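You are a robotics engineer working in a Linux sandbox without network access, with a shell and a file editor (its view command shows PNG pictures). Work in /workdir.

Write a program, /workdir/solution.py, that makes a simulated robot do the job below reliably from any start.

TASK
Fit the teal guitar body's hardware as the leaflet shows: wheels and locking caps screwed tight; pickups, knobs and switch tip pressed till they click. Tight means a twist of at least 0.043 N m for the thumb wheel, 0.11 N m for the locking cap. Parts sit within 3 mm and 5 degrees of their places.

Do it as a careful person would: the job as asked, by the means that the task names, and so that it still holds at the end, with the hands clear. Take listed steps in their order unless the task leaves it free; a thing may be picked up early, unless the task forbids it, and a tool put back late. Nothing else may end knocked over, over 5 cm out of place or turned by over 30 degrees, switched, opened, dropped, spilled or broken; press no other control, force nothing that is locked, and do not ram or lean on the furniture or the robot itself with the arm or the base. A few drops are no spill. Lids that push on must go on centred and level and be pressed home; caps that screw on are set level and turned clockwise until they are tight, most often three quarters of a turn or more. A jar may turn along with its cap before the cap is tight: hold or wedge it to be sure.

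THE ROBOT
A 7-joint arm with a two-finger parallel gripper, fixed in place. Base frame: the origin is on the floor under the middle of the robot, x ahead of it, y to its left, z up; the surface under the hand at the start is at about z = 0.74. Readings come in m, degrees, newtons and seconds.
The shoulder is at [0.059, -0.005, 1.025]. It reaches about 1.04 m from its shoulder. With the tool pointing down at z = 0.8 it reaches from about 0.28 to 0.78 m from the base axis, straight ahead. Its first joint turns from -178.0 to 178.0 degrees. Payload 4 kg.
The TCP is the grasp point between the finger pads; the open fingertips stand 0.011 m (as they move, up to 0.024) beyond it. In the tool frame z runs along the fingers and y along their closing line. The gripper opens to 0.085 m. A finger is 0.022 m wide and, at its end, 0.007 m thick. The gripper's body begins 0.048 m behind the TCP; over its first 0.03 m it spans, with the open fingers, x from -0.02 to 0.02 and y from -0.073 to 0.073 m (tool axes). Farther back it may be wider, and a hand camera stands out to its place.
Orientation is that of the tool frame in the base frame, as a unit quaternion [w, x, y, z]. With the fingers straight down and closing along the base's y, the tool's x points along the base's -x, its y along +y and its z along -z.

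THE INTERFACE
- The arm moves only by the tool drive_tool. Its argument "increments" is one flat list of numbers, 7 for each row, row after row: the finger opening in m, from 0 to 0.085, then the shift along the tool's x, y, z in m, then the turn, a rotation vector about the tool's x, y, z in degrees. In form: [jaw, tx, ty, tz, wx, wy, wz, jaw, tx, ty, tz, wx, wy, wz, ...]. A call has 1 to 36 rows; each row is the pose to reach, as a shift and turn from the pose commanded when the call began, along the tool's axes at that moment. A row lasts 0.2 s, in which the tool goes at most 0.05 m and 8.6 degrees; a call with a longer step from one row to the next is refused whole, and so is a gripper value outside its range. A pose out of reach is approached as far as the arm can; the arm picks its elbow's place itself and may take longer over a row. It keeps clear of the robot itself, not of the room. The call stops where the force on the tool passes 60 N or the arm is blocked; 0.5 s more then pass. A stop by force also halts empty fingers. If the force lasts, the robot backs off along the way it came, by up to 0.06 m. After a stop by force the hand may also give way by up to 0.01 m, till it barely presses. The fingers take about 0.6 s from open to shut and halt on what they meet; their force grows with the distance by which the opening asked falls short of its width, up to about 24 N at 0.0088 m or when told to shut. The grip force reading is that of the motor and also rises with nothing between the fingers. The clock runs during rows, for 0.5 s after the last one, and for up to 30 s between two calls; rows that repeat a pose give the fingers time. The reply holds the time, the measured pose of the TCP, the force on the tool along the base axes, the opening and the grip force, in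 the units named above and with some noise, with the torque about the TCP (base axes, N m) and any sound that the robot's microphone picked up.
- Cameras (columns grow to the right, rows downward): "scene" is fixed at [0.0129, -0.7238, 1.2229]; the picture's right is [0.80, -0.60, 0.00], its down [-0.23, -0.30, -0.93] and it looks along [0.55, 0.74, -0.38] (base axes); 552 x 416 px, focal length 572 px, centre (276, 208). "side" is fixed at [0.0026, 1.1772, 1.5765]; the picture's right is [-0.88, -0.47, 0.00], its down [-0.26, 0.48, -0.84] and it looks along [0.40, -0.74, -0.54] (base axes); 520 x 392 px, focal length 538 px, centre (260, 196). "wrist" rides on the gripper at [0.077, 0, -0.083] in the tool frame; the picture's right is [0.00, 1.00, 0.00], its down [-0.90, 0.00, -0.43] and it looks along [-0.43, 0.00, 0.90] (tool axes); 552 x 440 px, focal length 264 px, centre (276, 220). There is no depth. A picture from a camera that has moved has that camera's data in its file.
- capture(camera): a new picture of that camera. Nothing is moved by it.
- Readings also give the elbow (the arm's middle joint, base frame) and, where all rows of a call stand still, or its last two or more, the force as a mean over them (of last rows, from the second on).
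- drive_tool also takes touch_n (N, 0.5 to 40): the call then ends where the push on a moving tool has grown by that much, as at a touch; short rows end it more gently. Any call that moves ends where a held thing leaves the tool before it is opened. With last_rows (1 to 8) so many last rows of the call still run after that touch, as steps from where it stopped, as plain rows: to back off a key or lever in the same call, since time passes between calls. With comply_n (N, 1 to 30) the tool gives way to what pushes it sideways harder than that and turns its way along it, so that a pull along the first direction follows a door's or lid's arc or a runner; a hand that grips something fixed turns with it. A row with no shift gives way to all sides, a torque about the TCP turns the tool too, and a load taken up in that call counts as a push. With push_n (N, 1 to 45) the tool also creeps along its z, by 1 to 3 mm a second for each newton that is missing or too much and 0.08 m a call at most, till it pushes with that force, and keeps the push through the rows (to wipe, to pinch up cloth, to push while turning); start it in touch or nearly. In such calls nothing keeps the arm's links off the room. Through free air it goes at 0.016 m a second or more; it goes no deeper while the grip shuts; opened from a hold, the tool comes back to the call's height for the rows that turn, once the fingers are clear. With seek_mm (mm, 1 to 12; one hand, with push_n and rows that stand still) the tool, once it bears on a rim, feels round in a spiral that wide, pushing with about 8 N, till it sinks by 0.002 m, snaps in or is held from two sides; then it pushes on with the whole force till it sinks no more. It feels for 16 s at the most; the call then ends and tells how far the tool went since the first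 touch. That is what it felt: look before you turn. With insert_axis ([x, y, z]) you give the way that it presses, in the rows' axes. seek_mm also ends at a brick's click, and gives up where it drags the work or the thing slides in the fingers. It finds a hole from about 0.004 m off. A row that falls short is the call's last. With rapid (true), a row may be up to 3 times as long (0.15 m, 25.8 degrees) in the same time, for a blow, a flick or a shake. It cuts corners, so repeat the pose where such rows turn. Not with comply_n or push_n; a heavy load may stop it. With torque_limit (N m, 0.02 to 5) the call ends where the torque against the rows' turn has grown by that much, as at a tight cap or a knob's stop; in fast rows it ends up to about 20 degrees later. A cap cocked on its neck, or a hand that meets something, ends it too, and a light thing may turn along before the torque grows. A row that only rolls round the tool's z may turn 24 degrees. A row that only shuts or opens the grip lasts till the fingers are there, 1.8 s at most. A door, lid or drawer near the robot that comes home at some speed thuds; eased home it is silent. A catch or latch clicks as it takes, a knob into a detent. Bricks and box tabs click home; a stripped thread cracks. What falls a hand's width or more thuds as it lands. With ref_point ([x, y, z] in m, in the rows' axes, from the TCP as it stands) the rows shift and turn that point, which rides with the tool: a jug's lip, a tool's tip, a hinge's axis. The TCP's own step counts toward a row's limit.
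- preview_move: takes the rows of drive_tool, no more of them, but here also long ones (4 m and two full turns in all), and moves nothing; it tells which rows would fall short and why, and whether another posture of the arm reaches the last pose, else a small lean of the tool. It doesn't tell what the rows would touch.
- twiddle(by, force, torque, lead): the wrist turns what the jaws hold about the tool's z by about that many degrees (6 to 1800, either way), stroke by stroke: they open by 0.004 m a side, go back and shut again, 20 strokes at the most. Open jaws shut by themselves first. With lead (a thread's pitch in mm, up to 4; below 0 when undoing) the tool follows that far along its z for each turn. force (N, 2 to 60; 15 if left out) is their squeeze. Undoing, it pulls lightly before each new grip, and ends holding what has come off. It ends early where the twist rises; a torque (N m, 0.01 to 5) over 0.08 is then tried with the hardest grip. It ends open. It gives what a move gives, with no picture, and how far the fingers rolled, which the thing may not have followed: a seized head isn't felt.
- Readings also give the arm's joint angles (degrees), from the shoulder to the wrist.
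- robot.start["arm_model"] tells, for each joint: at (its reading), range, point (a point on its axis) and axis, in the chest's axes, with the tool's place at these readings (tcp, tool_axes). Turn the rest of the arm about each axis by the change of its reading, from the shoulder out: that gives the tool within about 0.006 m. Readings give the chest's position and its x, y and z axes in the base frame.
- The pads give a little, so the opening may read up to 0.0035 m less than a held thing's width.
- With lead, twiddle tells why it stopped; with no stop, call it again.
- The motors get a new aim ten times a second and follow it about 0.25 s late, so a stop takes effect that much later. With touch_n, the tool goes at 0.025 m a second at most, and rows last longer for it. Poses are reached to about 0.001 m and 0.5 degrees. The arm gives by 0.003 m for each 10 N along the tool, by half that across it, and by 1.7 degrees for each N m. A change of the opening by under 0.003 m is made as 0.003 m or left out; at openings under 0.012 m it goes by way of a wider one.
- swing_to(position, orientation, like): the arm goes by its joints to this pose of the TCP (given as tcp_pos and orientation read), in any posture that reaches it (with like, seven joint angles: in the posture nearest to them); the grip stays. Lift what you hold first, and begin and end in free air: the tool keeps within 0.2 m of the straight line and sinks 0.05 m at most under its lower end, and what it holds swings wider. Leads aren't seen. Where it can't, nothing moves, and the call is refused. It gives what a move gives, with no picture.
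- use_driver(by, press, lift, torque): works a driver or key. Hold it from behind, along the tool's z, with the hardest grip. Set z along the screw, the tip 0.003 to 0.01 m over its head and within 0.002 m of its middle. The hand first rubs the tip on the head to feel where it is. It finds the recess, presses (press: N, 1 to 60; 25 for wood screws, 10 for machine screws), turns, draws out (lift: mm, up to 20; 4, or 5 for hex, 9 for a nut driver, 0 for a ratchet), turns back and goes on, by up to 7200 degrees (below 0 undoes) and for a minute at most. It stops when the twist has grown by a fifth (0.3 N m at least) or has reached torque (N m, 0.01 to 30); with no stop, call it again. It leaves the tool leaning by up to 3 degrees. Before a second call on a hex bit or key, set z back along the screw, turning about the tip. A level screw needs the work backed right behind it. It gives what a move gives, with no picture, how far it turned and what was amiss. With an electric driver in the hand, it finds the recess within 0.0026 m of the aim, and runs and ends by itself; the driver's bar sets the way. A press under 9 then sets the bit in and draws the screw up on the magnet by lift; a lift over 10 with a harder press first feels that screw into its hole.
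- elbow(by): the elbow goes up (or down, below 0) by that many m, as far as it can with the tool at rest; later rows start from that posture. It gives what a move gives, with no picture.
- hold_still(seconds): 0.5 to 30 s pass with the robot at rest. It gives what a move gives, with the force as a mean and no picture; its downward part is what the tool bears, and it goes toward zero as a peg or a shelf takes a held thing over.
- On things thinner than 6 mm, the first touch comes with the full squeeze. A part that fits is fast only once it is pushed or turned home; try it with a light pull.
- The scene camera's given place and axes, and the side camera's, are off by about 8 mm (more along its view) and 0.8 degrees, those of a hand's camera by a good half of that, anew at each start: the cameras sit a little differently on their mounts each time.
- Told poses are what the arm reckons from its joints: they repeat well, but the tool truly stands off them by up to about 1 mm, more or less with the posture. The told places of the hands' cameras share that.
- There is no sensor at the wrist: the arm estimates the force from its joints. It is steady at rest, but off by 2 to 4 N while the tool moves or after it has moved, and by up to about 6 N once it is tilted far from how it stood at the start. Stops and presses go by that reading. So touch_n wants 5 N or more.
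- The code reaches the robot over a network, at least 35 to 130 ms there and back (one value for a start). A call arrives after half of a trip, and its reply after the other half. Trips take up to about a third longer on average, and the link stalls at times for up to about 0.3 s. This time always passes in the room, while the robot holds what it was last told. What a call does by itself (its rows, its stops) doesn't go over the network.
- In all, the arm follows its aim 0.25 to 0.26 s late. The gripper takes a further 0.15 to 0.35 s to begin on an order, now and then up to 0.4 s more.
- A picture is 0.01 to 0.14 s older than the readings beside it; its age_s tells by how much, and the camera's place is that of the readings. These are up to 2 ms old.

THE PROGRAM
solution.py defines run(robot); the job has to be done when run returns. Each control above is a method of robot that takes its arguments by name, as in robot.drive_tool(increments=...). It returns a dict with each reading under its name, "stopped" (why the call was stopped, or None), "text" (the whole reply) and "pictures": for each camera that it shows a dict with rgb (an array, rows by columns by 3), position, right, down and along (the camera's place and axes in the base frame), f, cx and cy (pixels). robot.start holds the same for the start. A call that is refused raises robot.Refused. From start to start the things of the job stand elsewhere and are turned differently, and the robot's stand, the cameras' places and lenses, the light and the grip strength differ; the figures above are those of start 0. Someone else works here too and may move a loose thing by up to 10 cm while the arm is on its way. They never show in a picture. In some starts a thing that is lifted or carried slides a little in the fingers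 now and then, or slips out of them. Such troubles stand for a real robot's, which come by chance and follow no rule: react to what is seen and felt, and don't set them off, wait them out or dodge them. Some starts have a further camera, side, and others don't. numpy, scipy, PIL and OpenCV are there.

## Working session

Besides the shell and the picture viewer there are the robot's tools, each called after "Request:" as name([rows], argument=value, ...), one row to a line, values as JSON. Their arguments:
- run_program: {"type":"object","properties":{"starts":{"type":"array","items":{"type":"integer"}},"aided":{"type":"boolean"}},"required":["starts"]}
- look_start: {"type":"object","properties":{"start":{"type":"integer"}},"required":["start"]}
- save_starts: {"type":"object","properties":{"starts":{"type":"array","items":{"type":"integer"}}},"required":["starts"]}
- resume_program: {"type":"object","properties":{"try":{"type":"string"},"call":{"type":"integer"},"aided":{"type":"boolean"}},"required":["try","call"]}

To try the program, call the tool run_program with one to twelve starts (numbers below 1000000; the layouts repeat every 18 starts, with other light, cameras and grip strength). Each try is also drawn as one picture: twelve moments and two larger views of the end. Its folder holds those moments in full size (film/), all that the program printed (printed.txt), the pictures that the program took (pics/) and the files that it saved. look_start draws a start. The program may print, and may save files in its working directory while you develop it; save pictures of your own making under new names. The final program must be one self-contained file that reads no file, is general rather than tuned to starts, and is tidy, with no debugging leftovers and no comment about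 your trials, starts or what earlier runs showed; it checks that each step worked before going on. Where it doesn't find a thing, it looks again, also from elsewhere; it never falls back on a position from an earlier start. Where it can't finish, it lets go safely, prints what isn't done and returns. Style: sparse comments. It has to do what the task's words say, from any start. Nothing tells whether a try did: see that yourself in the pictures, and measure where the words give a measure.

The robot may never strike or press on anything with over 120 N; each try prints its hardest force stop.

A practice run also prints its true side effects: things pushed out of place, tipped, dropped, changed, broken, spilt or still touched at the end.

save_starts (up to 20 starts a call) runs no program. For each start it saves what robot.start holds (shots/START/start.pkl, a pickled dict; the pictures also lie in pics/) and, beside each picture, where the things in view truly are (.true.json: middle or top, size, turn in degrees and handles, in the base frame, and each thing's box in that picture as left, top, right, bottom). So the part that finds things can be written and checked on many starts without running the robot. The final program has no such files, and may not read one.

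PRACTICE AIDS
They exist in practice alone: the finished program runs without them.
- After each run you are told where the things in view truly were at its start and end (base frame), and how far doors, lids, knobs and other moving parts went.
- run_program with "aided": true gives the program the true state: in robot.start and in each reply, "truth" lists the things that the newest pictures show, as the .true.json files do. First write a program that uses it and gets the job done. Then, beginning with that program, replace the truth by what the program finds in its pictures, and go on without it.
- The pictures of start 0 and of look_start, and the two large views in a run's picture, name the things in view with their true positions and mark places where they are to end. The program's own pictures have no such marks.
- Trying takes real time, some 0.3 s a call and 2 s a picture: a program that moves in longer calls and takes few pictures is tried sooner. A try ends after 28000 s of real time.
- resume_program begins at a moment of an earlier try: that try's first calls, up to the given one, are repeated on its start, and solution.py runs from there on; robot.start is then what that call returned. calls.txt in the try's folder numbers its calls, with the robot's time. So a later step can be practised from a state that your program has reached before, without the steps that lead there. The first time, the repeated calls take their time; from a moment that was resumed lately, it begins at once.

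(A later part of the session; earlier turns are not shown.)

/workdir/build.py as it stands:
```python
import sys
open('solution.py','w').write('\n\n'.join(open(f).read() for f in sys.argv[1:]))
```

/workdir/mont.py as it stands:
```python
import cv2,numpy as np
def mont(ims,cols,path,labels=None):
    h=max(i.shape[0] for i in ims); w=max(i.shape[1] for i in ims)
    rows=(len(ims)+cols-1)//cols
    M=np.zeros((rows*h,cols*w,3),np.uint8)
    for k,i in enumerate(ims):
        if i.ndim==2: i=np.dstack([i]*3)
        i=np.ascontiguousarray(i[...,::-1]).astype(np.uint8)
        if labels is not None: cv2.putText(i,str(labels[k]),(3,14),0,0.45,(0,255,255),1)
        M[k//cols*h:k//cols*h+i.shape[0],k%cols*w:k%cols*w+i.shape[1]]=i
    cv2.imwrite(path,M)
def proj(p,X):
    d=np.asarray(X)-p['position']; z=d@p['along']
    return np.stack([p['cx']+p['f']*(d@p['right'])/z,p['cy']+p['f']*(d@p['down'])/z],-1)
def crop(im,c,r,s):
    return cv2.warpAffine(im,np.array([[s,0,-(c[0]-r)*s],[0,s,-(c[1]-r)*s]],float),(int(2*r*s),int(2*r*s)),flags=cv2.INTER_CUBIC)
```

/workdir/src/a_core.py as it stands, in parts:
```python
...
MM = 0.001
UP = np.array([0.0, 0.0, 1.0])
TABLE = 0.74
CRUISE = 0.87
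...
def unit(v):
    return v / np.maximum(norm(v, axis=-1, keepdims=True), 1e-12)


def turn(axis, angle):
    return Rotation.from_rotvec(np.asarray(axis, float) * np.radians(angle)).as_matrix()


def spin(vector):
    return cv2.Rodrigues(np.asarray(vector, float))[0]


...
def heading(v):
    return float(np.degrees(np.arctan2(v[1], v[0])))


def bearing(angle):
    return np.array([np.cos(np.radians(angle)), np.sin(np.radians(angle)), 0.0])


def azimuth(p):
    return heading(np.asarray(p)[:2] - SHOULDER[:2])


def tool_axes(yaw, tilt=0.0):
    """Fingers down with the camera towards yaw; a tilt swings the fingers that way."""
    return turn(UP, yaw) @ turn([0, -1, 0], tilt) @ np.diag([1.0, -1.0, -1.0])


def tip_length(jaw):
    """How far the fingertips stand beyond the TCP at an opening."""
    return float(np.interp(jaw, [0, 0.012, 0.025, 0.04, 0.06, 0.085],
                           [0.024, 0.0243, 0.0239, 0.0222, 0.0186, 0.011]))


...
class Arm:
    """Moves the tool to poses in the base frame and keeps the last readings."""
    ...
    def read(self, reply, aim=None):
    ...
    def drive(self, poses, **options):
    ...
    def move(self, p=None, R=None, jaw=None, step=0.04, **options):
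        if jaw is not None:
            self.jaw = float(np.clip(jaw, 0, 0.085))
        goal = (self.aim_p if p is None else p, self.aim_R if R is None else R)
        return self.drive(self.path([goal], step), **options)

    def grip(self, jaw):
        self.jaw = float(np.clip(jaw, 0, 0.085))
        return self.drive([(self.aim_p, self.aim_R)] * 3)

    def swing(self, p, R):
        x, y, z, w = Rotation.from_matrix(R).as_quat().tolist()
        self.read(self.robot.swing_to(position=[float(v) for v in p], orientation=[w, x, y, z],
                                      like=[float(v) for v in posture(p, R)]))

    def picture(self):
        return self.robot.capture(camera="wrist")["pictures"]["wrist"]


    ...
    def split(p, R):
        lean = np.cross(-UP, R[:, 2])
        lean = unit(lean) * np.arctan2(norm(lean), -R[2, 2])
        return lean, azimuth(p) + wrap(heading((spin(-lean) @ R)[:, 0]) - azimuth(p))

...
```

Request:
run_program(starts=[6,7,8,9,10,11,12,13,14,15,16,17], aided=true)

```text
start 6: the program ran to its end; ended at 56 s after 39 calls; force stops 0; side effects: none; picture: runs/006_start6/film.png
truly, at the start (base frame, m): guitar body middle [0.472, -0.019, 0.773], turned -93.0 degrees; saddle bridge middle [0.568, 0.395, 0.746], turned -77.0 degrees; stop tailpiece middle [0.373, -0.291, 0.755], turned -90.0 degrees; thumb wheel middle [0.357, 0.28, 0.753], turned 54.0 degrees; locking cap middle [0.458, -0.333, 0.756], turned -178.0 degrees; thumb wheel middle [0.429, 0.278, 0.753], turned -101.0 degrees; locking cap middle [0.27, -0.282, 0.747], turned -18.0 degrees; guitar pickup middle [0.436, -0.443, 0.755], turned 101.0 degrees; guitar pickup middle [0.644, 0.299, 0.755], turned 32.0 degrees; volume knob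 middle [0.304, -0.443, 0.747], turned -49.0 degrees; volume knob middle [0.56, -0.328, 0.756], turned 106.0 degrees; tone knob middle [0.42, 0.363, 0.756], turned -30.0 degrees; tone knob middle [0.36, 0.372, 0.753], turned 88.0 degrees; switch tip middle [0.454, -0.277, 0.755], turned 83.0 degrees; guitar leaflet middle [0.82, -0.117, 0.873], turned -103.0 degrees; beige hardware board middle [0.443, 0.295, 0.744], turned -90.0 degrees
truly, at the end (base frame, m): guitar body middle [0.472, -0.019, 0.773], turned -93.0 degrees; saddle bridge middle [0.568, 0.395, 0.746], turned -77.0 degrees; stop tailpiece middle [0.373, -0.291, 0.755], turned -90.0 degrees; thumb wheel middle [0.357, 0.28, 0.753], turned 54.0 degrees; locking cap middle [0.458, -0.333, 0.756], turned -178.0 degrees; thumb wheel middle [0.429, 0.278, 0.753], turned -101.0 degrees; locking cap middle [0.27, -0.282, 0.747], turned -18.0 degrees; guitar pickup middle [0.436, -0.443, 0.755], turned 101.0 degrees; guitar pickup middle [0.644, 0.299, 0.755], turned 32.0 degrees; volume knob middle [0.304, -0.443, 0.747], turned -49.0 degrees; volume knob middle [0.56, -0.328, 0.756], turned 106.0 degrees; tone knob middle [0.42, 0.363, 0.756], turned -30.0 degrees; tone knob middle [0.36, 0.372, 0.753], turned 88.0 degrees; switch tip middle [0.454, -0.277, 0.755], turned 83.0 degrees; brown hardware board middle [0.443, -0.325, 0.744], turned -90.0 degrees; beige hardware board middle [0.443, 0.295, 0.744], turned -90.0 degrees

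start 7: the program ran to its end; ended at 54 s after 39 calls; force stops 0; side effects: none; picture: runs/006_start7/film.png
truly, at the start (base frame, m): guitar body middle [0.511, 0.051, 0.773], turned -90.0 degrees; saddle bridge middle [0.685, 0.339, 0.746], turned 28.0 degrees; stop tailpiece middle [0.423, -0.241, 0.755], turned -90.0 degrees; thumb wheel middle [0.404, 0.333, 0.753], turned 64.0 degrees; locking cap middle [0.533, -0.315, 0.756], turned -90.0 degrees; thumb wheel middle [0.47, 0.365, 0.753], turned -119.0 degrees; locking cap middle [0.355, -0.399, 0.747], turned -132.0 degrees; guitar pickup middle [0.673, -0.321, 0.755], turned 177.0 degrees; guitar pickup middle [0.566, 0.483, 0.755], turned 128.0 degrees; volume knob middle [0.322, -0.244, 0.747], turned -93.0 degrees; volume knob middle [0.319, 0.064, 0.747], turned 43.0 degrees; tone knob middle [0.406, 0.445, 0.747], turned 62.0 degrees; tone knob middle [0.406, 0.391, 0.756], turned 11.0 degrees; switch tip middle [0.484, -0.285, 0.755], turned -5.0 degrees; brown hardware board middle [0.493, -0.275, 0.744], turned -90.0 degrees
truly, at the end (base frame, m): guitar body middle [0.511, 0.051, 0.773], turned -90.0 degrees; saddle bridge middle [0.685, 0.339, 0.746], turned 28.0 degrees; stop tailpiece middle [0.423, -0.241, 0.755], turned -90.0 degrees; thumb wheel middle [0.404, 0.333, 0.753], turned 64.0 degrees; locking cap middle [0.533, -0.315, 0.756], turned -90.0 degrees; thumb wheel middle [0.47, 0.365, 0.753], turned -119.0 degrees; locking cap middle [0.355, -0.399, 0.747], turned -132.0 degrees; guitar pickup middle [0.673, -0.321, 0.755], turned 177.0 degrees; guitar pickup middle [0.566, 0.483, 0.755], turned 128.0 degrees; volume knob middle [0.322, -0.244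, 0.747], turned -93.0 degrees; volume knob middle [0.319, 0.064, 0.747], turned 43.0 degrees; tone knob middle [0.406, 0.445, 0.747], turned 62.0 degrees; tone knob middle [0.406, 0.391, 0.756], turned 11.0 degrees; switch tip middle [0.484, -0.285, 0.755], turned -5.0 degrees; beige hardware board middle [0.493, 0.345, 0.744], turned -90.0 degrees; brown hardware board middle [0.493, -0.275, 0.744], turned -90.0 degrees

start 8: the program ran to its end; ended at 59 s after 39 calls; force stops 0; side effects: none; picture: runs/006_start8/film.png
truly, at the start (base frame, m): guitar body middle [0.551, 0.029, 0.773], turned -92.0 degrees; saddle bridge middle [0.541, 0.494, 0.746], turned 25.0 degrees; stop tailpiece middle [0.446, -0.278, 0.755], turned 136.0 degrees; thumb wheel middle [0.383, 0.359, 0.744], turned -73.0 degrees; locking cap middle [0.535, -0.238, 0.756], turned 79.0 degrees; thumb wheel middle [0.568, 0.361, 0.753], turned -148.0 degrees; locking cap middle [0.36, -0.363, 0.747], turned 125.0 degrees; guitar pickup middle [0.75, -0.25, 0.755], turned 86.0 degrees; guitar pickup middle [0.735, 0.456, 0.755], turned 143.0 degrees; volume knob middle [0.637, -0.242, 0.756], turned 17.0 degrees; volume knob middle [0.546, -0.408, 0.747], turned 41.0 degrees; tone knob middle [0.452, 0.464, 0.747], turned 145.0 degrees; tone knob middle [0.466, 0.411, 0.756], turned -179.0 degrees; switch tip middle [0.519, -0.302, 0.755], turned 34.0 degrees; beige hardware board middle [0.565, 0.344, 0.744], turned -92.0 degrees
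truly, at the end (base frame, m): guitar body middle [0.551, 0.029, 0.773], turned -92.0 degrees; saddle bridge middle [0.541, 0.494, 0.746], turned 25.0 degrees; stop tailpiece middle [0.446, -0.278, 0.755], turned 136.0 degrees; thumb wheel middle [0.383, 0.359, 0.744], turned -73.0 degrees; locking cap middle [0.535, -0.238, 0.756], turned 79.0 degrees; thumb wheel middle [0.568, 0.361, 0.753], turned -148.0 degrees; locking cap middle [0.36, -0.363, 0.747], turned 125.0 degrees; guitar pickup middle [0.75, -0.25, 0.755], turned 86.0 degrees; guitar pickup middle [0.735, 0.456, 0.755], turned 143.0 degrees; volume knob middle [0.637, -0.242, 0.756], turned 17.0 degrees; volume knob middle [0.546, -0.408, 0.747], turned 41.0 degrees; tone knob middle [0.452, 0.464, 0.747], turned 145.0 degrees; tone knob middle [0.466, 0.411, 0.756], turned -179.0 degrees; switch tip middle [0.519, -0.302, 0.755], turned 34.0 degrees; brown hardware board middle [0.543, -0.275, 0.744], turned -90.0 degrees; beige hardware board middle [0.565, 0.344, 0.744], turned -92.0 degrees

start 9: the program ran to its end; ended at 61 s after 39 calls; force stops 0; side effects: none; picture: runs/006_start9/film.png
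truly, at the start (base frame, m): guitar body middle [0.585, -0.175, 0.773], turned -87.0 degrees; saddle bridge middle [0.581, 0.278, 0.746], turned 113.0 degrees; stop tailpiece middle [0.449, -0.474, 0.755], turned 34.0 degrees; thumb wheel middle [0.716, 0.179, 0.744], turned -117.0 degrees; locking cap middle [0.592, -0.493, 0.756], turned 13.0 degrees; thumb wheel middle [0.553, 0.171, 0.753], turned 76.0 degrees; locking cap middle [0.37, -0.483, 0.747], turned -91.0 degrees; guitar pickup middle [0.506, -0.605, 0.755], turned 73.0 degrees; guitar pickup middle [0.469, 0.081, 0.764], turned 84.0 degrees; volume knob middle [0.385, -0.583, 0.747], turned -45.0 degrees; volume knob middle [0.667, -0.527, 0.756], turned 108.0 degrees; tone knob middle [0.5, 0.253, 0.747], turned -14.0 degrees; tone knob middle [0.433, 0.185, 0.756], turned -90.0 degrees; switch tip middle [0.547, -0.489, 0.755], turned 134.0 degrees; beige hardware board middle [0.543, 0.145, 0.744], turned -90.0 degrees
truly, at the end (base frame, m): guitar body middle [0.585, -0.175, 0.773], turned -87.0 degrees; saddle bridge middle [0.581, 0.278, 0.746], turned 113.0 degrees; stop tailpiece middle [0.449, -0.474, 0.755], turned 34.0 degrees; thumb wheel middle [0.716, 0.179, 0.744], turned -117.0 degrees; locking cap middle [0.592, -0.493, 0.756], turned 13.0 degrees; thumb wheel middle [0.553, 0.171, 0.753], turned 76.0 degrees; locking cap middle [0.37, -0.483, 0.747], turned -91.0 degrees; guitar pickup middle [0.506, -0.605, 0.755], turned 73.0 degrees; guitar pickup middle [0.469, 0.081, 0.764], turned 84.0 degrees; volume knob middle [0.385, -0.583, 0.747], turned -45.0 degrees; volume knob middle [0.667, -0.527, 0.756], turned 108.0 degrees; tone knob middle [0.5, 0.253, 0.747], turned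 -14.0 degrees; tone knob middle [0.433, 0.185, 0.756], turned -90.0 degrees; switch tip middle [0.547, -0.489, 0.755], turned 134.0 degrees; guitar leaflet middle [0.866, -0.163, 0.873], turned -88.0 degrees; brown hardware board middle [0.543, -0.475, 0.744], turned -90.0 degrees

start 10: the program ran to its end; ended at 60 s after 39 calls; force stops 0; side effects: none; picture: runs/006_start10/film.png
truly, at the start (base frame, m): guitar body middle [0.593, -0.07, 0.773], turned -90.0 degrees; saddle bridge middle [0.492, 0.244, 0.755], turned 81.0 degrees; stop tailpiece middle [0.512, -0.359, 0.755], turned -67.0 degrees; thumb wheel middle [0.78, 0.069, 0.744], turned -116.0 degrees; locking cap middle [0.589, -0.331, 0.756], turned 150.0 degrees; thumb wheel middle [0.618, 0.263, 0.753], turned -141.0 degrees; locking cap middle [0.726, -0.384, 0.756], turned 88.0 degrees; guitar pickup middle [0.658, -0.341, 0.764], turned -90.0 degrees; guitar pickup middle [0.611, 0.416, 0.755], turned -126.0 degrees; volume knob middle [0.585, -0.459, 0.752], turned 175.0 degrees; volume knob middle [0.52, -0.526, 0.747], turned 112.0 degrees; tone knob middle [0.492, 0.367, 0.747], turned -175.0 degrees; tone knob middle [0.539, 0.337, 0.747], turned 163.0 degrees; switch tip middle [0.589, -0.384, 0.755], turned -154.0 degrees; beige hardware board middle [0.592, 0.232, 0.744], turned -95.0 degrees
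truly, at the end (base frame, m): guitar body middle [0.593, -0.07, 0.773], turned -90.0 degrees; saddle bridge middle [0.492, 0.244, 0.755], turned 81.0 degrees; stop tailpiece middle [0.512, -0.359, 0.755], turned -67.0 degrees; thumb wheel middle [0.78, 0.069, 0.744], turned -116.0 degrees; locking cap middle [0.589, -0.331, 0.756], turned 150.0 degrees; thumb wheel middle [0.618, 0.263, 0.753], turned -141.0 degrees; locking cap middle [0.726, -0.384, 0.756], turned 88.0 degrees; guitar pickup middle [0.658, -0.341, 0.764], turned -90.0 degrees; guitar pickup middle [0.611, 0.416, 0.755], turned -126.0 degrees; volume knob middle [0.585, -0.459, 0.752], turned 175.0 degrees; volume knob middle [0.52, -0.526, 0.747], turned 112.0 degrees; tone knob middle [0.492, 0.367, 0.747], turned -175.0 degrees; tone knob middle [0.539, 0.337, 0.747], turned 163.0 degrees; switch tip middle [0.589, -0.384, 0.755], turned -154.0 degrees; beige hardware board middle [0.592, 0.232, 0.744], turned -95.0 degrees; brown hardware board middle [0.593, -0.375, 0.744], turned -90.0 degrees

start 11: the program ran to its end; ended at 55 s after 39 calls; force stops 0; side effects: none; picture: runs/006_start11/film.png
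truly, at the start (base frame, m): guitar body middle [0.516, -0.009, 0.773], turned -85.0 degrees; saddle bridge middle [0.413, 0.29, 0.755], turned -94.0 degrees; stop tailpiece middle [0.423, -0.291, 0.755], turned -90.0 degrees; thumb wheel middle [0.694, 0.247, 0.744], turned -104.0 degrees; locking cap middle [0.533, -0.365, 0.756], turned -90.0 degrees; thumb wheel middle [0.517, 0.265, 0.753], turned 124.0 degrees; locking cap middle [0.568, -0.359, 0.756], turned 77.0 degrees; guitar pickup middle [0.378, -0.436, 0.755], turned 50.0 degrees; guitar pickup middle [0.593, 0.451, 0.755], turned 170.0 degrees; volume knob middle [0.694, -0.327, 0.747], turned -2.0 degrees; volume knob middle [0.635, -0.38, 0.753], turned 54.0 degrees; tone knob middle [0.375, 0.395, 0.747], turned 0.0 degrees; tone knob middle [0.461, 0.406, 0.747], turned 27.0 degrees; switch tip middle [0.483, -0.365, 0.757], turned -90.0 degrees; beige hardware board middle [0.493, 0.295, 0.744], turned -90.0 degrees
truly, at the end (base frame, m): guitar body middle [0.516, -0.009, 0.773], turned -85.0 degrees; saddle bridge middle [0.413, 0.29, 0.755], turned -94.0 degrees; stop tailpiece middle [0.423, -0.291, 0.755], turned -90.0 degrees; thumb wheel middle [0.694, 0.247, 0.744], turned -104.0 degrees; locking cap middle [0.533, -0.365, 0.756], turned -90.0 degrees; thumb wheel middle [0.517, 0.265, 0.753], turned 124.0 degrees; locking cap middle [0.568, -0.359, 0.756], turned 77.0 degrees; guitar pickup middle [0.378, -0.436, 0.755], turned 50.0 degrees; guitar pickup middle [0.593, 0.451, 0.755], turned 170.0 degrees; volume knob middle [0.694, -0.327, 0.747], turned -2.0 degrees; volume knob middle [0.635, -0.38, 0.753], turned 54.0 degrees; tone knob middle [0.375, 0.395, 0.747], turned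 0.0 degrees; tone knob middle [0.461, 0.406, 0.747], turned 27.0 degrees; switch tip middle [0.483, -0.365, 0.757], turned -90.0 degrees; beige hardware board middle [0.493, 0.295, 0.744], turned -90.0 degrees; guitar leaflet middle [0.831, -0.024, 0.873], turned -89.0 degrees

start 12: the program ran to its end; ended at 58 s after 39 calls; force stops 0; side effects: none; picture: runs/006_start12/film.png
truly, at the start (base frame, m): guitar body middle [0.643, 0.03, 0.773], turned -90.0 degrees; saddle bridge middle [0.573, 0.274, 0.754], turned -72.0 degrees; stop tailpiece middle [0.573, -0.241, 0.755], turned -90.0 degrees; thumb wheel middle [0.572, 0.332, 0.753], turned 118.0 degrees; locking cap middle [0.683, -0.315, 0.756], turned -90.0 degrees; thumb wheel middle [0.654, 0.33, 0.753], turned 76.0 degrees; locking cap middle [0.651, -0.395, 0.747], turned 84.0 degrees; guitar pickup middle [0.719, -0.24, 0.764], turned 56.0 degrees; guitar pickup middle [0.718, 0.501, 0.755], turned 131.0 degrees; volume knob middle [0.513, -0.367, 0.747], turned -24.0 degrees; volume knob middle [0.595, -0.418, 0.747], turned 8.0 degrees; tone knob middle [0.616, 0.425, 0.752], turned -35.0 degrees; tone knob middle [0.564, 0.474, 0.747], turned -9.0 degrees; switch tip middle [0.648, -0.231, 0.755], turned -11.0 degrees; beige hardware board middle [0.642, 0.345, 0.744], turned -94.0 degrees
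truly, at the end (base frame, m): guitar body middle [0.643, 0.03, 0.773], turned -90.0 degrees; saddle bridge middle [0.573, 0.274, 0.754], turned -72.0 degrees; stop tailpiece middle [0.573, -0.241, 0.755], turned -90.0 degrees; thumb wheel middle [0.572, 0.332, 0.753], turned 118.0 degrees; locking cap middle [0.683, -0.315, 0.756], turned -90.0 degrees; thumb wheel middle [0.654, 0.33, 0.753], turned 76.0 degrees; locking cap middle [0.651, -0.395, 0.747], turned 84.0 degrees; guitar pickup middle [0.719, -0.24, 0.764], turned 56.0 degrees; guitar pickup middle [0.718, 0.501, 0.755], turned 131.0 degrees; volume knob middle [0.513, -0.367, 0.747], turned -24.0 degrees; volume knob middle [0.595, -0.418, 0.747], turned 8.0 degrees; tone knob middle [0.616, 0.425, 0.752], turned -35.0 degrees; tone knob middle [0.564, 0.474, 0.747], turned -9.0 degrees; switch tip middle [0.648, -0.231, 0.755], turned -11.0 degrees; brown hardware board middle [0.643, -0.275, 0.744], turned -90.0 degrees; beige hardware board middle [0.642, 0.345, 0.744], turned -94.0 degrees

start 13: the program ran to its end; ended at 55 s after 39 calls; force stops 0; side effects: none; picture: runs/006_start13/film.png
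truly, at the start (base frame, m): guitar body middle [0.593, 0.03, 0.773], turned -90.0 degrees; saddle bridge middle [0.448, 0.43, 0.747], turned 85.0 degrees; stop tailpiece middle [0.523, -0.19, 0.749], turned -92.0 degrees; thumb wheel middle [0.596, 0.496, 0.744], turned 15.0 degrees; locking cap middle [0.642, -0.29, 0.756], turned -106.0 degrees; thumb wheel middle [0.629, 0.394, 0.753], turned 28.0 degrees; locking cap middle [0.468, -0.323, 0.756], turned 149.0 degrees; guitar pickup middle [0.795, -0.245, 0.755], turned 104.0 degrees; guitar pickup middle [0.528, 0.31, 0.764], turned 180.0 degrees; volume knob middle [0.584, -0.439, 0.747], turned -174.0 degrees; volume knob middle [0.489, -0.384, 0.747], turned 130.0 degrees; tone knob middle [0.56, 0.398, 0.756], turned -74.0 degrees; tone knob middle [0.495, 0.459, 0.747], turned 83.0 degrees; switch tip middle [0.625, -0.251, 0.755], turned -50.0 degrees; beige hardware board middle [0.593, 0.345, 0.744], turned -90.0 degrees
truly, at the end (base frame, m): guitar body middle [0.593, 0.03, 0.773], turned -90.0 degrees; saddle bridge middle [0.448, 0.43, 0.747], turned 85.0 degrees; stop tailpiece middle [0.523, -0.19, 0.749], turned -92.0 degrees; thumb wheel middle [0.596, 0.496, 0.744], turned 15.0 degrees; locking cap middle [0.642, -0.29, 0.756], turned -106.0 degrees; thumb wheel middle [0.629, 0.394, 0.753], turned 28.0 degrees; locking cap middle [0.468, -0.323, 0.756], turned 149.0 degrees; guitar pickup middle [0.795, -0.245, 0.755], turned 104.0 degrees; guitar pickup middle [0.528, 0.31, 0.764], turned 180.0 degrees; volume knob middle [0.584, -0.439, 0.747], turned -174.0 degrees; volume knob middle [0.489, -0.384, 0.747], turned 130.0 degrees; tone knob middle [0.56, 0.398, 0.756], turned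 -74.0 degrees; tone knob middle [0.495, 0.459, 0.747], turned 83.0 degrees; switch tip middle [0.625, -0.251, 0.755], turned -50.0 degrees; brown hardware board middle [0.593, -0.275, 0.744], turned -90.0 degrees; beige hardware board middle [0.593, 0.345, 0.744], turned -90.0 degrees

start 14: the program ran to its end; ended at 57 s after 39 calls; force stops 0; side effects: none; picture: runs/006_start14/film.png
truly, at the start (base frame, m): guitar body middle [0.563, -0.016, 0.773], turned -93.0 degrees; saddle bridge middle [0.751, 0.274, 0.746], turned 82.0 degrees; stop tailpiece middle [0.473, -0.291, 0.755], turned -90.0 degrees; thumb wheel middle [0.715, 0.412, 0.744], turned 27.0 degrees; locking cap middle [0.587, -0.328, 0.756], turned -120.0 degrees; thumb wheel middle [0.521, 0.308, 0.753], turned 104.0 degrees; locking cap middle [0.375, -0.363, 0.747], turned -149.0 degrees; guitar pickup middle [0.519, -0.413, 0.762], turned 148.0 degrees; guitar pickup middle [0.597, 0.29, 0.764], turned 97.0 degrees; volume knob middle [0.419, -0.362, 0.756], turned 8.0 degrees; volume knob middle [0.432, -0.441, 0.747], turned -11.0 degrees; tone knob middle [0.505, 0.383, 0.753], turned -98.0 degrees; tone knob middle [0.446, 0.353, 0.756], turned 151.0 degrees; switch tip middle [0.544, -0.316, 0.755], turned -151.0 degrees; beige hardware board middle [0.54, 0.306, 0.744], turned -90.0 degrees
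truly, at the end (base frame, m): guitar body middle [0.563, -0.016, 0.773], turned -93.0 degrees; saddle bridge middle [0.751, 0.274, 0.746], turned 82.0 degrees; stop tailpiece middle [0.473, -0.291, 0.755], turned -90.0 degrees; locking cap middle [0.587, -0.328, 0.756], turned -120.0 degrees; thumb wheel middle [0.521, 0.308, 0.753], turned 104.0 degrees; locking cap middle [0.375, -0.363, 0.747], turned -149.0 degrees; guitar pickup middle [0.519, -0.413, 0.762], turned 148.0 degrees; guitar pickup middle [0.597, 0.29, 0.764], turned 97.0 degrees; volume knob middle [0.419, -0.362, 0.756], turned 8.0 degrees; volume knob middle [0.432, -0.441, 0.747], turned -11.0 degrees; tone knob middle [0.505, 0.383, 0.753], turned -98.0 degrees; tone knob middle [0.446, 0.353, 0.756], turned 151.0 degrees; switch tip middle [0.544, -0.316, 0.755], turned -151.0 degrees; guitar leaflet middle [0.871, 0.015, 0.873], turned -85.0 degrees; brown hardware board middle [0.543, -0.325, 0.744], turned -90.0 degrees; beige hardware board middle [0.54, 0.306, 0.744], turned -90.0 degrees

start 15: the program ran to its end; ended at 59 s after 39 calls; force stops 0; side effects: none; picture: runs/006_start15/film.png
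truly, at the start (base frame, m): guitar body middle [0.475, -0.029, 0.773], turned -89.0 degrees; saddle bridge middle [0.274, 0.274, 0.746], turned 33.0 degrees; stop tailpiece middle [0.373, -0.291, 0.755], turned -90.0 degrees; thumb wheel middle [0.386, 0.458, 0.744], turned -117.0 degrees; locking cap middle [0.483, -0.365, 0.756], turned -90.0 degrees; thumb wheel middle [0.404, 0.295, 0.753], turned -4.0 degrees; locking cap middle [0.397, -0.46, 0.747], turned 83.0 degrees; guitar pickup middle [0.613, -0.333, 0.755], turned 7.0 degrees; guitar pickup middle [0.627, 0.238, 0.755], turned 81.0 degrees; volume knob middle [0.308, -0.404, 0.752], turned -30.0 degrees; volume knob middle [0.278, -0.299, 0.747], turned 21.0 degrees; tone knob middle [0.333, 0.414, 0.747], turned -6.0 degrees; tone knob middle [0.356, 0.364, 0.756], turned 159.0 degrees; switch tip middle [0.404, -0.372, 0.755], turned 163.0 degrees; guitar leaflet middle [0.82, 0.021, 0.873], turned -90.0 degrees; beige hardware board middle [0.445, 0.297, 0.744], turned -89.0 degrees
truly, at the end (base frame, m): guitar body middle [0.475, -0.029, 0.773], turned -89.0 degrees; saddle bridge middle [0.274, 0.274, 0.746], turned 33.0 degrees; stop tailpiece middle [0.373, -0.291, 0.755], turned -90.0 degrees; thumb wheel middle [0.386, 0.458, 0.744], turned -117.0 degrees; locking cap middle [0.483, -0.365, 0.756], turned -90.0 degrees; thumb wheel middle [0.404, 0.295, 0.753], turned -4.0 degrees; locking cap middle [0.397, -0.46, 0.747], turned 83.0 degrees; guitar pickup middle [0.613, -0.333, 0.755], turned 7.0 degrees; guitar pickup middle [0.627, 0.238, 0.755], turned 81.0 degrees; volume knob middle [0.308, -0.404, 0.752], turned -30.0 degrees; volume knob middle [0.278, -0.299, 0.747],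 turned 21.0 degrees; tone knob middle [0.333, 0.414, 0.747], turned -6.0 degrees; tone knob middle [0.356, 0.364, 0.756], turned 159.0 degrees; switch tip middle [0.404, -0.372, 0.755], turned 163.0 degrees; brown hardware board middle [0.443, -0.325, 0.744], turned -90.0 degrees; beige hardware board middle [0.445, 0.297, 0.744], turned -89.0 degrees

start 16: the program ran to its end; ended at 59 s after 39 calls; force stops 0; side effects: none; picture: runs/006_start16/film.png
truly, at the start (base frame, m): guitar body middle [0.601, 0.12, 0.773], turned -90.0 degrees; saddle bridge middle [0.488, 0.445, 0.755], turned 93.0 degrees; stop tailpiece middle [0.523, -0.141, 0.755], turned -90.0 degrees; thumb wheel middle [0.44, 0.362, 0.744], turned -18.0 degrees; locking cap middle [0.628, -0.19, 0.756], turned -116.0 degrees; thumb wheel middle [0.615, 0.399, 0.753], turned -13.0 degrees; locking cap middle [0.525, -0.317, 0.747], turned 121.0 degrees; guitar pickup middle [0.658, -0.141, 0.764], turned -90.0 degrees; guitar pickup middle [0.602, 0.601, 0.755], turned 83.0 degrees; volume knob middle [0.798, -0.127, 0.747], turned -10.0 degrees; volume knob middle [0.427, -0.179, 0.747], turned -107.0 degrees; tone knob middle [0.563, 0.481, 0.756], turned -92.0 degrees; tone knob middle [0.485, 0.523, 0.752], turned 145.0 degrees; switch tip middle [0.564, -0.196, 0.755], turned 135.0 degrees; brown hardware board middle [0.593, -0.175, 0.744], turned -90.0 degrees
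truly, at the end (base frame, m): guitar body middle [0.601, 0.12, 0.773], turned -90.0 degrees; saddle bridge middle [0.488, 0.445, 0.755], turned 93.0 degrees; stop tailpiece middle [0.523, -0.141, 0.755], turned -90.0 degrees; thumb wheel middle [0.44, 0.362, 0.744], turned -18.0 degrees; locking cap middle [0.628, -0.19, 0.756], turned -116.0 degrees; thumb wheel middle [0.615, 0.399, 0.753], turned -13.0 degrees; locking cap middle [0.525, -0.317, 0.747], turned 121.0 degrees; guitar pickup middle [0.658, -0.141, 0.764], turned -90.0 degrees; guitar pickup middle [0.602, 0.601, 0.755], turned 83.0 degrees; volume knob middle [0.798, -0.127, 0.747], turned -10.0 degrees; volume knob middle [0.427, -0.179, 0.747], turned -107.0 degrees; tone knob middle [0.563, 0.481, 0.756], turned -92.0 degrees; tone knob middle [0.485, 0.523, 0.752], turned 145.0 degrees; switch tip middle [0.564, -0.196, 0.755], turned 135.0 degrees; brown hardware board middle [0.593, -0.175, 0.744], turned -90.0 degrees; beige hardware board middle [0.599, 0.439, 0.744], turned -92.0 degrees

start 17: the program ran to its end; ended at 56 s after 39 calls; force stops 0; side effects: none; picture: runs/006_start17/film.png
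truly, at the start (base frame, m): guitar body middle [0.551, -0.069, 0.773], turned -88.0 degrees; saddle bridge middle [0.732, 0.178, 0.746], turned 91.0 degrees; stop tailpiece middle [0.473, -0.341, 0.755], turned -90.0 degrees; thumb wheel middle [0.575, 0.392, 0.744], turned -87.0 degrees; locking cap middle [0.533, -0.382, 0.756], turned 169.0 degrees; thumb wheel middle [0.584, 0.24, 0.753], turned -54.0 degrees; locking cap middle [0.559, -0.503, 0.747], turned -15.0 degrees; guitar pickup middle [0.596, -0.399, 0.764], turned 180.0 degrees; guitar pickup middle [0.663, 0.29, 0.764], turned -31.0 degrees; volume knob middle [0.72, -0.429, 0.747], turned 164.0 degrees; volume knob middle [0.605, -0.324, 0.756], turned -65.0 degrees; tone knob middle [0.442, 0.289, 0.756], turned 9.0 degrees; tone knob middle [0.48, 0.375, 0.747], turned 112.0 degrees; switch tip middle [0.533, -0.415, 0.757], turned -90.0 degrees; brown hardware board middle [0.543, -0.375, 0.744], turned -90.0 degrees; green mini plug middle [0.644, -0.482, 0.754], turned -90.0 degrees
truly, at the end (base frame, m): guitar body middle [0.551, -0.069, 0.773], turned -88.0 degrees; saddle bridge middle [0.732, 0.178, 0.746], turned 91.0 degrees; stop tailpiece middle [0.473, -0.341, 0.755], turned -90.0 degrees; thumb wheel middle [0.575, 0.392, 0.744], turned -87.0 degrees; locking cap middle [0.533, -0.382, 0.756], turned 169.0 degrees; thumb wheel middle [0.584, 0.24, 0.753], turned -54.0 degrees; locking cap middle [0.559, -0.503, 0.747], turned -15.0 degrees; guitar pickup middle [0.596, -0.399, 0.764], turned 180.0 degrees; guitar pickup middle [0.663, 0.29, 0.764], turned -31.0 degrees; volume knob middle [0.72, -0.429, 0.747], turned 164.0 degrees; volume knob middle [0.605, -0.324,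 0.756], turned -65.0 degrees; tone knob middle [0.442, 0.289, 0.756], turned 9.0 degrees; tone knob middle [0.48, 0.375, 0.747], turned 112.0 degrees; switch tip middle [0.533, -0.415, 0.757], turned -90.0 degrees; brown hardware board middle [0.543, -0.375, 0.744], turned -90.0 degrees; beige hardware board middle [0.543, 0.245, 0.744], turned -90.0 degrees
```

```bash
cd /workdir; cat > src/b_body.py <<'E'
# ---------------------------------------------------------------- pictures

class View:
    """A wrist picture with the camera's pose, corrected for how the camera sits on its mount."""

    def __init__(self, picture, mount):
        self.image = picture["rgb"].astype(np.float32)
        axes = np.array([picture["right"], picture["down"], picture["along"]], float).T
        self.told = np.array(picture["position"], float), Rotation.from_matrix(axes).as_matrix()
        self.f = picture["f"]
        self.centre = np.array([picture["cx"], picture["cy"]]) - 0.5
        self.remount(mount)
        self.responses = {}

    def remount(self, mount):
        self.eye = self.told[0] + self.told[1] @ mount[:3]
        self.axes = self.told[1] @ spin(mount[3:])

    def project(self, X):
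        d = (X - self.eye) @ self.axes
        return self.centre + self.f * d[..., :2] / np.maximum(d[..., 2:], 1e-3)

    def sample(self, q, image=None):
        image = self.image if image is None else image
        flat = q.reshape(-1, 2).astype(np.float32)
        grid = np.pad(flat, ((0, -len(flat) % 256), (0, 0))).reshape(-1, 256, 2)
        out = cv2.remap(image, grid, None, cv2.INTER_LINEAR, borderMode=cv2.BORDER_REPLICATE)
        return out.reshape(-1, *image.shape[2:])[:len(flat)].reshape(q.shape[:-1] + image.shape[2:])

    def clear(self, q):
        """Which image points lie in the picture and off the open fingers."""
        u, v = np.abs(q[..., 0] - self.centre[0]), q[..., 1]
        limit = np.where(u < 68, 375, 250 + np.maximum(u - 135, 0) * 0.6)
        return (u < self.centre[0] - 4) & (v > 4) & (v < limit)

    def normals(self, P, T):
        """Image points and image normals of edge points with tangents T."""
        q = self.project(P)
        t = unit(self.project(P + 1e-4 * T) - q)
        return q, np.stack([t[..., 1], -t[..., 0]], -1)

    def edges(self, q, n, reach, contrast):
        """The offset along n, and the strength, of the best edge near each image point."""
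        s = np.arange(-reach - 1.5, reach + 1.51, 0.5)
        line = q[:, None] + n[:, None] * s[:, None]
        side = np.stack([-n[:, 1], n[:, 0]], -1)[:, None]
        profile = sum(self.sample(line + k * side) for k in (-1, 0, 1)) / 3
        g, s = contrast(profile[:, 2:] - profile[:, :-2]), s[1:-1]
        peak = np.zeros(g.shape, bool)
        peak[:, 2:-2] = (g[:, 2:-2] >= g[:, 1:-3]) & (g[:, 2:-2] >= g[:, 3:-1])
        worth = np.sqrt(np.maximum(g, 0)) * peak * np.exp(-0.5 * (s / reach) ** 2)
        k, i = np.clip(worth.argmax(1), 2, len(s) - 3), np.arange(len(q))
        w = np.maximum(g[i[:, None], k[:, None] + np.arange(-2, 3)] - 0.5 * g[i, k, None], 0)
        return s[k] + 0.5 * (w @ np.arange(-2, 3)) / (w.sum(1) + 1e-9), g[i, k] * (worth.max(1) > 0)


def tealness(rgb):
    return (rgb[..., 1] + rgb[..., 2]) / 2 - rgb[..., 0]


def solve(residuals, prior, stiffness, rounds=4, tolerance=0.6):
    """Robust Gauss-Newton; each parameter is also drawn towards its prior with a stiffness."""
    x = np.zeros(len(prior))
    r0 = residuals(x)
    J = np.stack([(residuals(h) - r0) / 1e-5 for h in 1e-5 * np.eye(len(x))], 1)
    for _ in range(rounds):
        w = 1 / (1 + ((r0 + J @ x) / tolerance) ** 2)
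        H = (J.T * w) @ J + np.diag(stiffness ** 2)
        x = np.linalg.solve(H, stiffness ** 2 * prior - (J.T * w) @ r0)
    return x, r0 + J @ x


# The table is mapped from above on this grid.
CELL = 1.5 * MM
GRID_X, GRID_Y = np.arange(0.15, 1.05, CELL), np.arange(-0.8, 0.8, CELL)
GRID = np.stack(np.meshgrid(GRID_X, GRID_Y, indexing="ij"), -1)


def to_cells(P):
    return (np.asarray(P)[..., :2] - (GRID_X[0], GRID_Y[0])) / CELL


def fill(canvas, outline, value):
    corners = np.round(to_cells(outline)[:, ::-1] * 16).astype(np.int32)
    return cv2.fillPoly(canvas, [corners], float(value), shift=4)


def from_above(view, z):
    """The picture laid on a level plane, and where that is valid."""
    q = view.project(np.dstack([GRID, np.full(GRID.shape[:2], z)]))
    return view.sample(q), view.clear(q)


# ---------------------------------------------------------------- the guitar body

# Body frame: on its top at the middle of the rear pickup's cavity, x towards the neck.
OUTLINE = MM * np.array([
    (201.9, 34.2), (205.2, 52.2), (208.0, 67.0), (207.5, 79.0), (203.3, 96.7), (195.1, 107.8),
    (177.4, 117.9), (141.5, 125.5), (114.6, 121.6), (102.7, 118.4), (78.7, 111.4), (48.6, 101.9),
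    (27.2, 104.7), (6.2, 114.1), (-11.8, 122.4), (-35.9, 133.7), (-77.7, 150.2), (-98.1, 151.9),
    (-109.3, 150.6), (-141.8, 141.7), (-156.3, 132.7), (-165.0, 125.8), (-176.4, 111.2),
    (-185.1, 96.4), (-191.2, 81.3), (-201.6, 42.9), (-203.2, 10.0), (-203.3, -2.0),
    (-200.6, -37.9), (-198.1, -55.8), (-191.0, -79.6), (-181.0, -103.4), (-169.9, -121.4),
    (-161.7, -129.6), (-155.7, -133.7), (-147.0, -139.3), (-132.0, -146.0), (-117.2, -151.0),
    (-93.4, -155.6), (-75.6, -155.3), (-45.7, -148.1), (-27.8, -141.3), (-6.6, -129.1),
    (26.4, -107.9), (41.4, -104.5), (50.5, -104.7), (62.6, -105.4), (86.7, -110.6),
    (113.6, -119.2), (143.4, -119.0), (164.5, -113.2), (175.3, -104.2), (177.0, -101.3),
    (176.5, -92.0), (169.9, -83.7), (155.0, -72.0), (146.7, -60.2), (144.2, -50.8),
    (146.6, -44.9), (155.3, -39.5), (173.5, -37.1), (182.5, -37.8)])
BODY_HEIGHT = 42 * MM
SWITCH = (154, 84)


def rectangle(x, y, length, width):
    return MM * np.array([(x + a * length / 2, y + b * width / 2)
                          for a, b in ((1, -1), (1, 1), (-1, 1), (-1, -1))])


CAVITIES = [rectangle(0, 0, 39.6, 71.5), rectangle(92, 0, 39.6, 71.5)]
NECK_POCKET = rectangle(160, 0, 60.6, 56.3)


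def lifted(P, z=0.0):
    return np.column_stack([P, np.full(len(P), z)])


def body_edges():
    """Points where the teal top ends, their outward normals, and which are on the outline."""
    s = np.r_[0, np.cumsum(norm(np.diff(OUTLINE, axis=0), axis=1))]
    curve, s = CubicSpline(s, OUTLINE), np.arange(0.004, s[-1], 0.006)
    P, N = [lifted(curve(s))], [lifted(unit(curve(s, 1))[:, ::-1] * (1, -1))]
    for corners, sides in ((CAVITIES[0], range(4)), (CAVITIES[1], range(4)), (NECK_POCKET, (1, 2, 3))):
        for k in sides:
            a, b = corners[k - 4], corners[k - 3]
            P.append(lifted(a + np.linspace(0.1, 0.9, 12)[:, None] * (b - a)))
            N.append(lifted(np.tile(unit(b - a)[::-1] * (-1, 1), (12, 1))))
    ring = np.array([bearing(a) for a in range(0, 360, 15)])
    P.append(MM * (17.3 * ring + (*SWITCH, 1)))
    N.append(-ring)
    P = np.vstack(P)
    return P, np.vstack(N), np.arange(len(P)) < len(s)


class Body:
    POINTS, NORMALS, OUTER = body_edges()

    def __init__(self, p, R):
        self.p, self.R = p, R

    def at(self, x, y, z=0.0):
        return self.p + self.R @ (MM * np.array([x, y, z], float))

    def world(self, P):
        return lifted(P) @ self.R.T + self.p

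    def sightings(self, view, reach, hidden):
        P, N = self.POINTS @ self.R.T + self.p, self.NORMALS @ self.R.T
        q, n = view.normals(P, np.cross(UP, N))
        n *= np.sign(((view.project(P + MM * N) - q) * n).sum(1))[:, None]
        use = view.clear(q) & ~hidden(view, P) & (norm(P - view.eye, axis=1) < 0.45)
        use &= ~self.OUTER | (((view.eye - P) * N).sum(1) < 0)
        if not use.any():
            return self.POINTS[use], q[use], n[use]
        offset, strength = view.edges(q[use], n[use], reach, lambda d: -tealness(d))
        found = strength > 7
        return self.POINTS[use][found], (q[use] + n[use] * offset[:, None])[found], n[use][found]

    def fit(self, views, reaches, mount=None, hidden=lambda view, P: np.zeros(len(P), bool)):
        """Refines the body's pose, and the camera's mount if given; returns the share of good edges."""
        share = 0.0
        for reach in reaches:
            seen = [self.sightings(view, reach, hidden) for view in views]
            if sum(len(s[0]) for s in seen) < 30:
                return 0.0

            def residuals(x):
                R, out = spin(x[3] * UP) @ self.R, []
                for view, (P, e, n) in zip(views, seen):
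                    if mount is not None:
                        view.remount(mount + x[4:])
                    out.append(((view.project(P @ R.T + self.p + x[:3]) - e) * n).sum(1))
                return np.concatenate(out)

            prior = np.array([0, 0, TABLE + BODY_HEIGHT - self.p[2], 0])
            stiffness = np.array([10, 10, 300 if reach < 5 else 10000, 1.0])
            if mount is not None:
                prior, stiffness = np.r_[prior, -mount], np.r_[stiffness, [300] * 3, [200] * 3]
            x, r = solve(residuals, prior, stiffness, 8, max(0.4, reach / 4))
            self.p, self.R = self.p + x[:3], spin(x[3] * UP) @ self.R
            if mount is not None:
                mount += x[4:]
                for view in views:
                    view.remount(mount)
            share = float(np.mean(np.abs(r) < 1))
        return share


def find_body(views):
    """The body's rough pose from the teal patch that it makes on the table."""
    votes = np.zeros(GRID.shape[:2], np.float32)
    count = np.full(GRID.shape[:2], 1e-3, np.float32)
    for view in views:
        rgb, valid = from_above(view, TABLE + BODY_HEIGHT)
        votes += valid & (tealness(rgb) > 0.3 * rgb[..., 1] + 5)
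        count += valid
    teal = cv2.morphologyEx((votes / count > 0.55).astype(np.uint8), cv2.MORPH_OPEN, np.ones((7, 7)))
    labels, found = ndimage.label(teal)
    if not found:
        return None
    teal = ndimage.binary_fill_holes(labels == 1 + np.bincount(labels.ravel())[1:].argmax())
    moments = cv2.moments(OUTLINE.astype(np.float32))
    middle = np.array([moments["m10"], moments["m01"], 0]) / moments["m00"]
    centre = np.r_[GRID[teal].mean(0), TABLE + BODY_HEIGHT]

    def overlap(body):
        shape = fill(np.zeros(teal.shape, np.uint8), body.world(OUTLINE), 1) > 0
        return (shape & teal).sum() / (shape | teal).sum()

    best = max((Body(centre - turn(UP, a) @ middle, turn(UP, a)) for a in range(0, 360, 2)), key=overlap)
    return best if overlap(best) > 0.7 else None
E
cat > dev.py <<'E'
import pickle,glob,time,sys
from mont import mont,crop
exec('\n\n'.join(open(f).read() for f in sorted(glob.glob('/workdir/src/*.py'))))
def data(s): return pickle.load(open(glob.glob(f'/workdir/runs/00[56]_start{s}/data.pkl')[0],'rb'))
E
cat > t1.py <<'E'
from dev import *
for s in range(18):
    D=data(s); t=time.time(); mount=np.zeros(6)
    sv=[View(p,mount) for p in D['survey']]; cv=[View(p,mount) for p in D['cal']]
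    b=find_body(sv); p0=b.p.copy()
    a=b.fit(sv,(12,8,5,3,2),mount); m1=mount.copy(); p1=b.p.copy()
    for v in cv: v.remount(mount)
    c=b.fit(cv,(6,3,2,2),mount)
    T=[t for t in D['truth'] if t['name']=='guitar body'][0]
    loc=[]
    for v in cv:
        bb=Body(b.p.copy(),b.R.copy()); bb.fit([v],(3,2)); loc.append(bb.p-b.p)
    print(s,f'{a:.2f} {c:.2f}',(mount*1e3).round(1),((m1-mount)*1e3).round(1)[:3],((b.at(2.4,-1.8,-9)-T['centre'])*1e3).round(1),round(heading(b.R[:,0])-T['yaw'],1),(np.abs(loc).max(0)*1e3).round(1),f'{time.time()-t:.1f}s')
    pickle.dump((mount,b.p,b.R),open(f'shots/{s}/cal.pkl','wb'))
E
python3 t1.py
```

```text
0 0.93 0.95 [ 0.6 -4.7  5.4  0.2  6.  -3.5] [ 0.2  2.1 -4.9] [-0.3  0.2 -1.5] -0.1 [0.3 0.6 0.2] 0.6s
1 0.95 0.88 [-1.2  2.7 -2.7  1.5 -5.9  8. ] [-0.1 -0.4  0.8] [-1.  -0.7 -0.3] 0.0 [0.2 1.2 1.2] 0.5s
2 0.95 0.93 [ 0.9 -2.7  3.3 -6.4  2.9  0.2] [ 0.4  2.2 -1.7] [ 1.9 -1.  -1.2] 0.2 [0.2 0.2 0.6] 0.5s
3 0.98 0.96 [ 1.1  1.9  6.  -3.3 -3.6  1.6] [-0.6  0.1 -0.8] [-1.2 -1.  -0.4] 0.1 [0.2 0.2 0.2] 0.5s
4 0.93 0.97 [-2.5 -4.4 -5.2 -3.9  1.  -0.9] [ 0.7  1.3 -0.1] [ 1.2 -0.3 -0.9] -0.1 [0.5 0.2 0.7] 0.5s
5 0.97 0.97 [-4.2 -2.1  2.7 -5.5 -7.3  1.6] [ 0.9  1.2 -0.9] [ 0.4 -0.9 -0.7] -0.2 [0.2 0.1 0.5] 0.5s
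6 1.00 0.97 [ 4.5 -0.8 -4.5 -0.5  3.2 -7.5] [ 0.6 -0.6  1.8] [-1.2  0.4 -0.1] 0.0 [0.3 0.4 0.3] 0.6s
7 0.99 0.97 [-2.6 -2.9 -0.6 -4.  -4.6 -0.1] [ 0.8  0.1 -0.1] [-0.5 -0.2 -0.7] 0.7 [0.2 0.2 0.5] 0.5s
8 0.99 0.96 [ 0.5  4.7 -2.5 -1.4  1.7  3.8] [-0.3  1.  -0.5] [-0.3 -1.  -0.4] -0.3 [0.1 0.1 0.4] 0.5s
9 0.94 0.97 [-1.4 -3.3 -2.8 -2.3  9.   4.1] [ 0.3  1.9 -1.4] [-0.7 -1.5 -1.3] -0.3 [0.1 0.1 0.3] 0.6s
10 0.97 0.96 [ 2.6  2.8 -1.7  0.6  7.6 -8.5] [-0.   0.1 -1.6] [ 1.8 -0.3 -0.5] 0.1 [0.2 0.2 0.2] 0.5s
11 0.99 0.96 [-5.5 -0.1  2.  -7.2 -4.  -3.5] [-0.1  0.1  0.2] [-0.2 -1.  -0.2] -0.2 [0.1 0.3 0.4] 0.5s
12 0.95 0.96 [-1.9  0.5 -7.6  1.1 -1.4 -8.4] [0.5 0.9 0.1] [ 0.6 -0.5 -1.1] 0.2 [0.2 0.3 0.3] 0.6s
13 0.98 0.96 [-2.8  0.2 -4.1  4.8 -2.   1.2] [ 0.6  1.4 -2.1] [ 0.1 -2.2 -0.9] 0.1 [0.2 0.3 0.5] 0.5s
14 0.97 0.97 [-1.2 -0.9 -8.1 -6.7 -8.2 -2.9] [ 0.2  0.9 -0.7] [ 0.1  0.2 -0.5] -0.3 [0.3 0.2 0.7] 0.5s
15 0.99 0.96 [ 4.5 -0.3 -1.6  3.1  2.7  3.7] [-0.9 -0.6  1.3] [-1.2 -0.3 -0.3] 0.3 [0.2 0.3 0.8] 0.6s
16 0.98 0.95 [ 1.2 -2.   1.7  5.6  8.2 -5.1] [ 1.2  0.1 -2.7] [-0.1  0.4 -1.3] 0.3 [0.3 0.3 0.5] 0.5s
17 0.96 0.96 [ 1.8 -1.2  5.4 -0.6  5.8 -5.9] [ 0.2  1.  -0.7] [ 0.7 -1.  -0.4] -0.1 [0.5 0.2 0.5] 0.6s
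```

```bash
cd /workdir; cat > t_mech.py <<'E'
import pickle
LOG=open('log.txt','w')
def log(*a): print(*a,file=LOG,flush=True)
class M:
    def __init__(s,robot):
        s.robot=robot; s.arm=arm=Arm(robot); s.T=robot.start['truth']; s.n=0
        b=s.th('guitar body')[0]; c=np.array(b['centre']); s.mount=np.zeros(6)
        arm.swing(np.array([0.42,np.clip(arm.p[1],-.25,.25),1.06]),tool_axes(azimuth(arm.p)))
        vs=[]
        for yaw,tilt,z in ((-115,0,.96),(-40,0,.96),(40,0,.96),(115,0,.96),(90,30,.90),(-90,30,.90),(0,0,.86)):
            arm.move(np.array([c[0]-.02,c[1],z]),tool_axes(yaw+azimuth(c),tilt)); arm.move(); vs.append(View(arm.picture(),s.mount))
        R=turn(UP,b['yaw']); s.body=Body(c-R@(MM*np.array([2.4,-1.8,-9])),R); log(s.body.fit(vs,(12,8,5,3,2,2),s.mount),s.mount,s.body.p)
    def th(s,n): return [t for t in s.T if t['name']==n]
    def rep(s,n,ref=None):
        a=s.arm; d=a.reply; ref=s.ref if ref is None else ref
        extra=[l for l in d['text'].split('\n') if l.split(':')[0] not in ('time','tcp_pos','orientation','wrist_force','moment','grip_width','grip_force','joint angles','elbow','chest position','chest axes',"joints allow a turn about the tool's z of")]
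        log(n,d['time'],((a.p-ref)*1e3).round(1),round(heading(a.R[:,0])),d['wrist_force'],d['moment'][2],d['grip_width'],d['grip_force'],extra)
    def pic(s,name,cam='wrist'):
        d=s.robot.capture(camera=cam); d['pose']=(s.arm.p,s.arm.R); d['mount']=s.mount; pickle.dump(d,open(f'p{s.n:02d}_{name}.pkl','wb')); s.n+=1
        return View(d['pictures'][cam],s.mount) if cam=='wrist' else None
    def over(s,p,R,jaw=None):
        a=s.arm; a.move([a.aim_p[0],a.aim_p[1],max(CRUISE,a.aim_p[2])]); a.move([p[0],p[1],max(CRUISE,p[2])],R,jaw); a.move(p)
    def pick(s,t,w,yaw,low,double=True,jaw=0.0):
        a=s.arm; c=np.array(t['centre']); z=t['foot_top_z'][0]+low+tip_length(w); p=np.array([c[0],c[1],z]); s.ref=p
        if double:
            s.over(p+UP*.03,tool_axes(yaw+90 if yaw<azimuth(p) else yaw-90),w+.012); a.move(p,step=.01); a.grip(w-.002); s.rep('centre'); a.grip(w+.012); a.move(p+UP*.02); a.move(R=tool_axes(yaw))
        else: s.over(p+UP*.03,tool_axes(yaw),w+.012)
        a.move(p,step=.01); a.grip(jaw); s.rep('grip'); s.off=a.p-np.array([c[0],c[1],t['foot_top_z'][0]]); s.offR=a.R; a.move(p+UP*.05); s.rep('lift'); s.pic('held')
    def aim(s,uv,h,yaw):
        a=s.arm; t=s.body.at(*uv); R=tool_axes(yaw)
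        s.over(t+UP*(h+s.off[2]+.012),R); a.move(); v=s.pic('over'); b=Body(s.body.p.copy(),s.body.R.copy()); f=b.fit([v],(4,2,2)); log('local',round(f,2),((b.at(*uv)-t)*1e3).round(2))
        s.ref=b.at(*uv)+UP*s.off[2]; return s.ref,R
def run(robot):
    m=M(robot); a=m.arm
    for t,uv,err in zip(m.th('thumb wheel'),((-48,37),(-48,-37)),(0,.0015)):
        m.pick(t,.020,azimuth(t['centre']),.0012)
        p,R=m.aim(uv,.021,0); p=p+[0,err,0]
        a.move(p+UP*.024); m.rep('above')
        a.move(p+UP*.001,step=.002,touch_n=5); m.rep('touch'); m.pic('touch')
        a.drive([(a.aim_p,a.aim_R)]*3,push_n=8,seek_mm=4); m.rep('seek'); m.pic('seek')
        for k in range(4):
            a.read(robot.twiddle(by=720,force=15,torque=0.06,lead=0.7)); m.rep('twiddle')
            if 'twist' in a.reply['text'] and 'rose' in a.reply['text']: break
        m.pic('done'); a.move(a.p+UP*.03,jaw=.04); m.pic('after')
E
python3 build.py src/*.py t_mech.py
```

```text
(no output)
```

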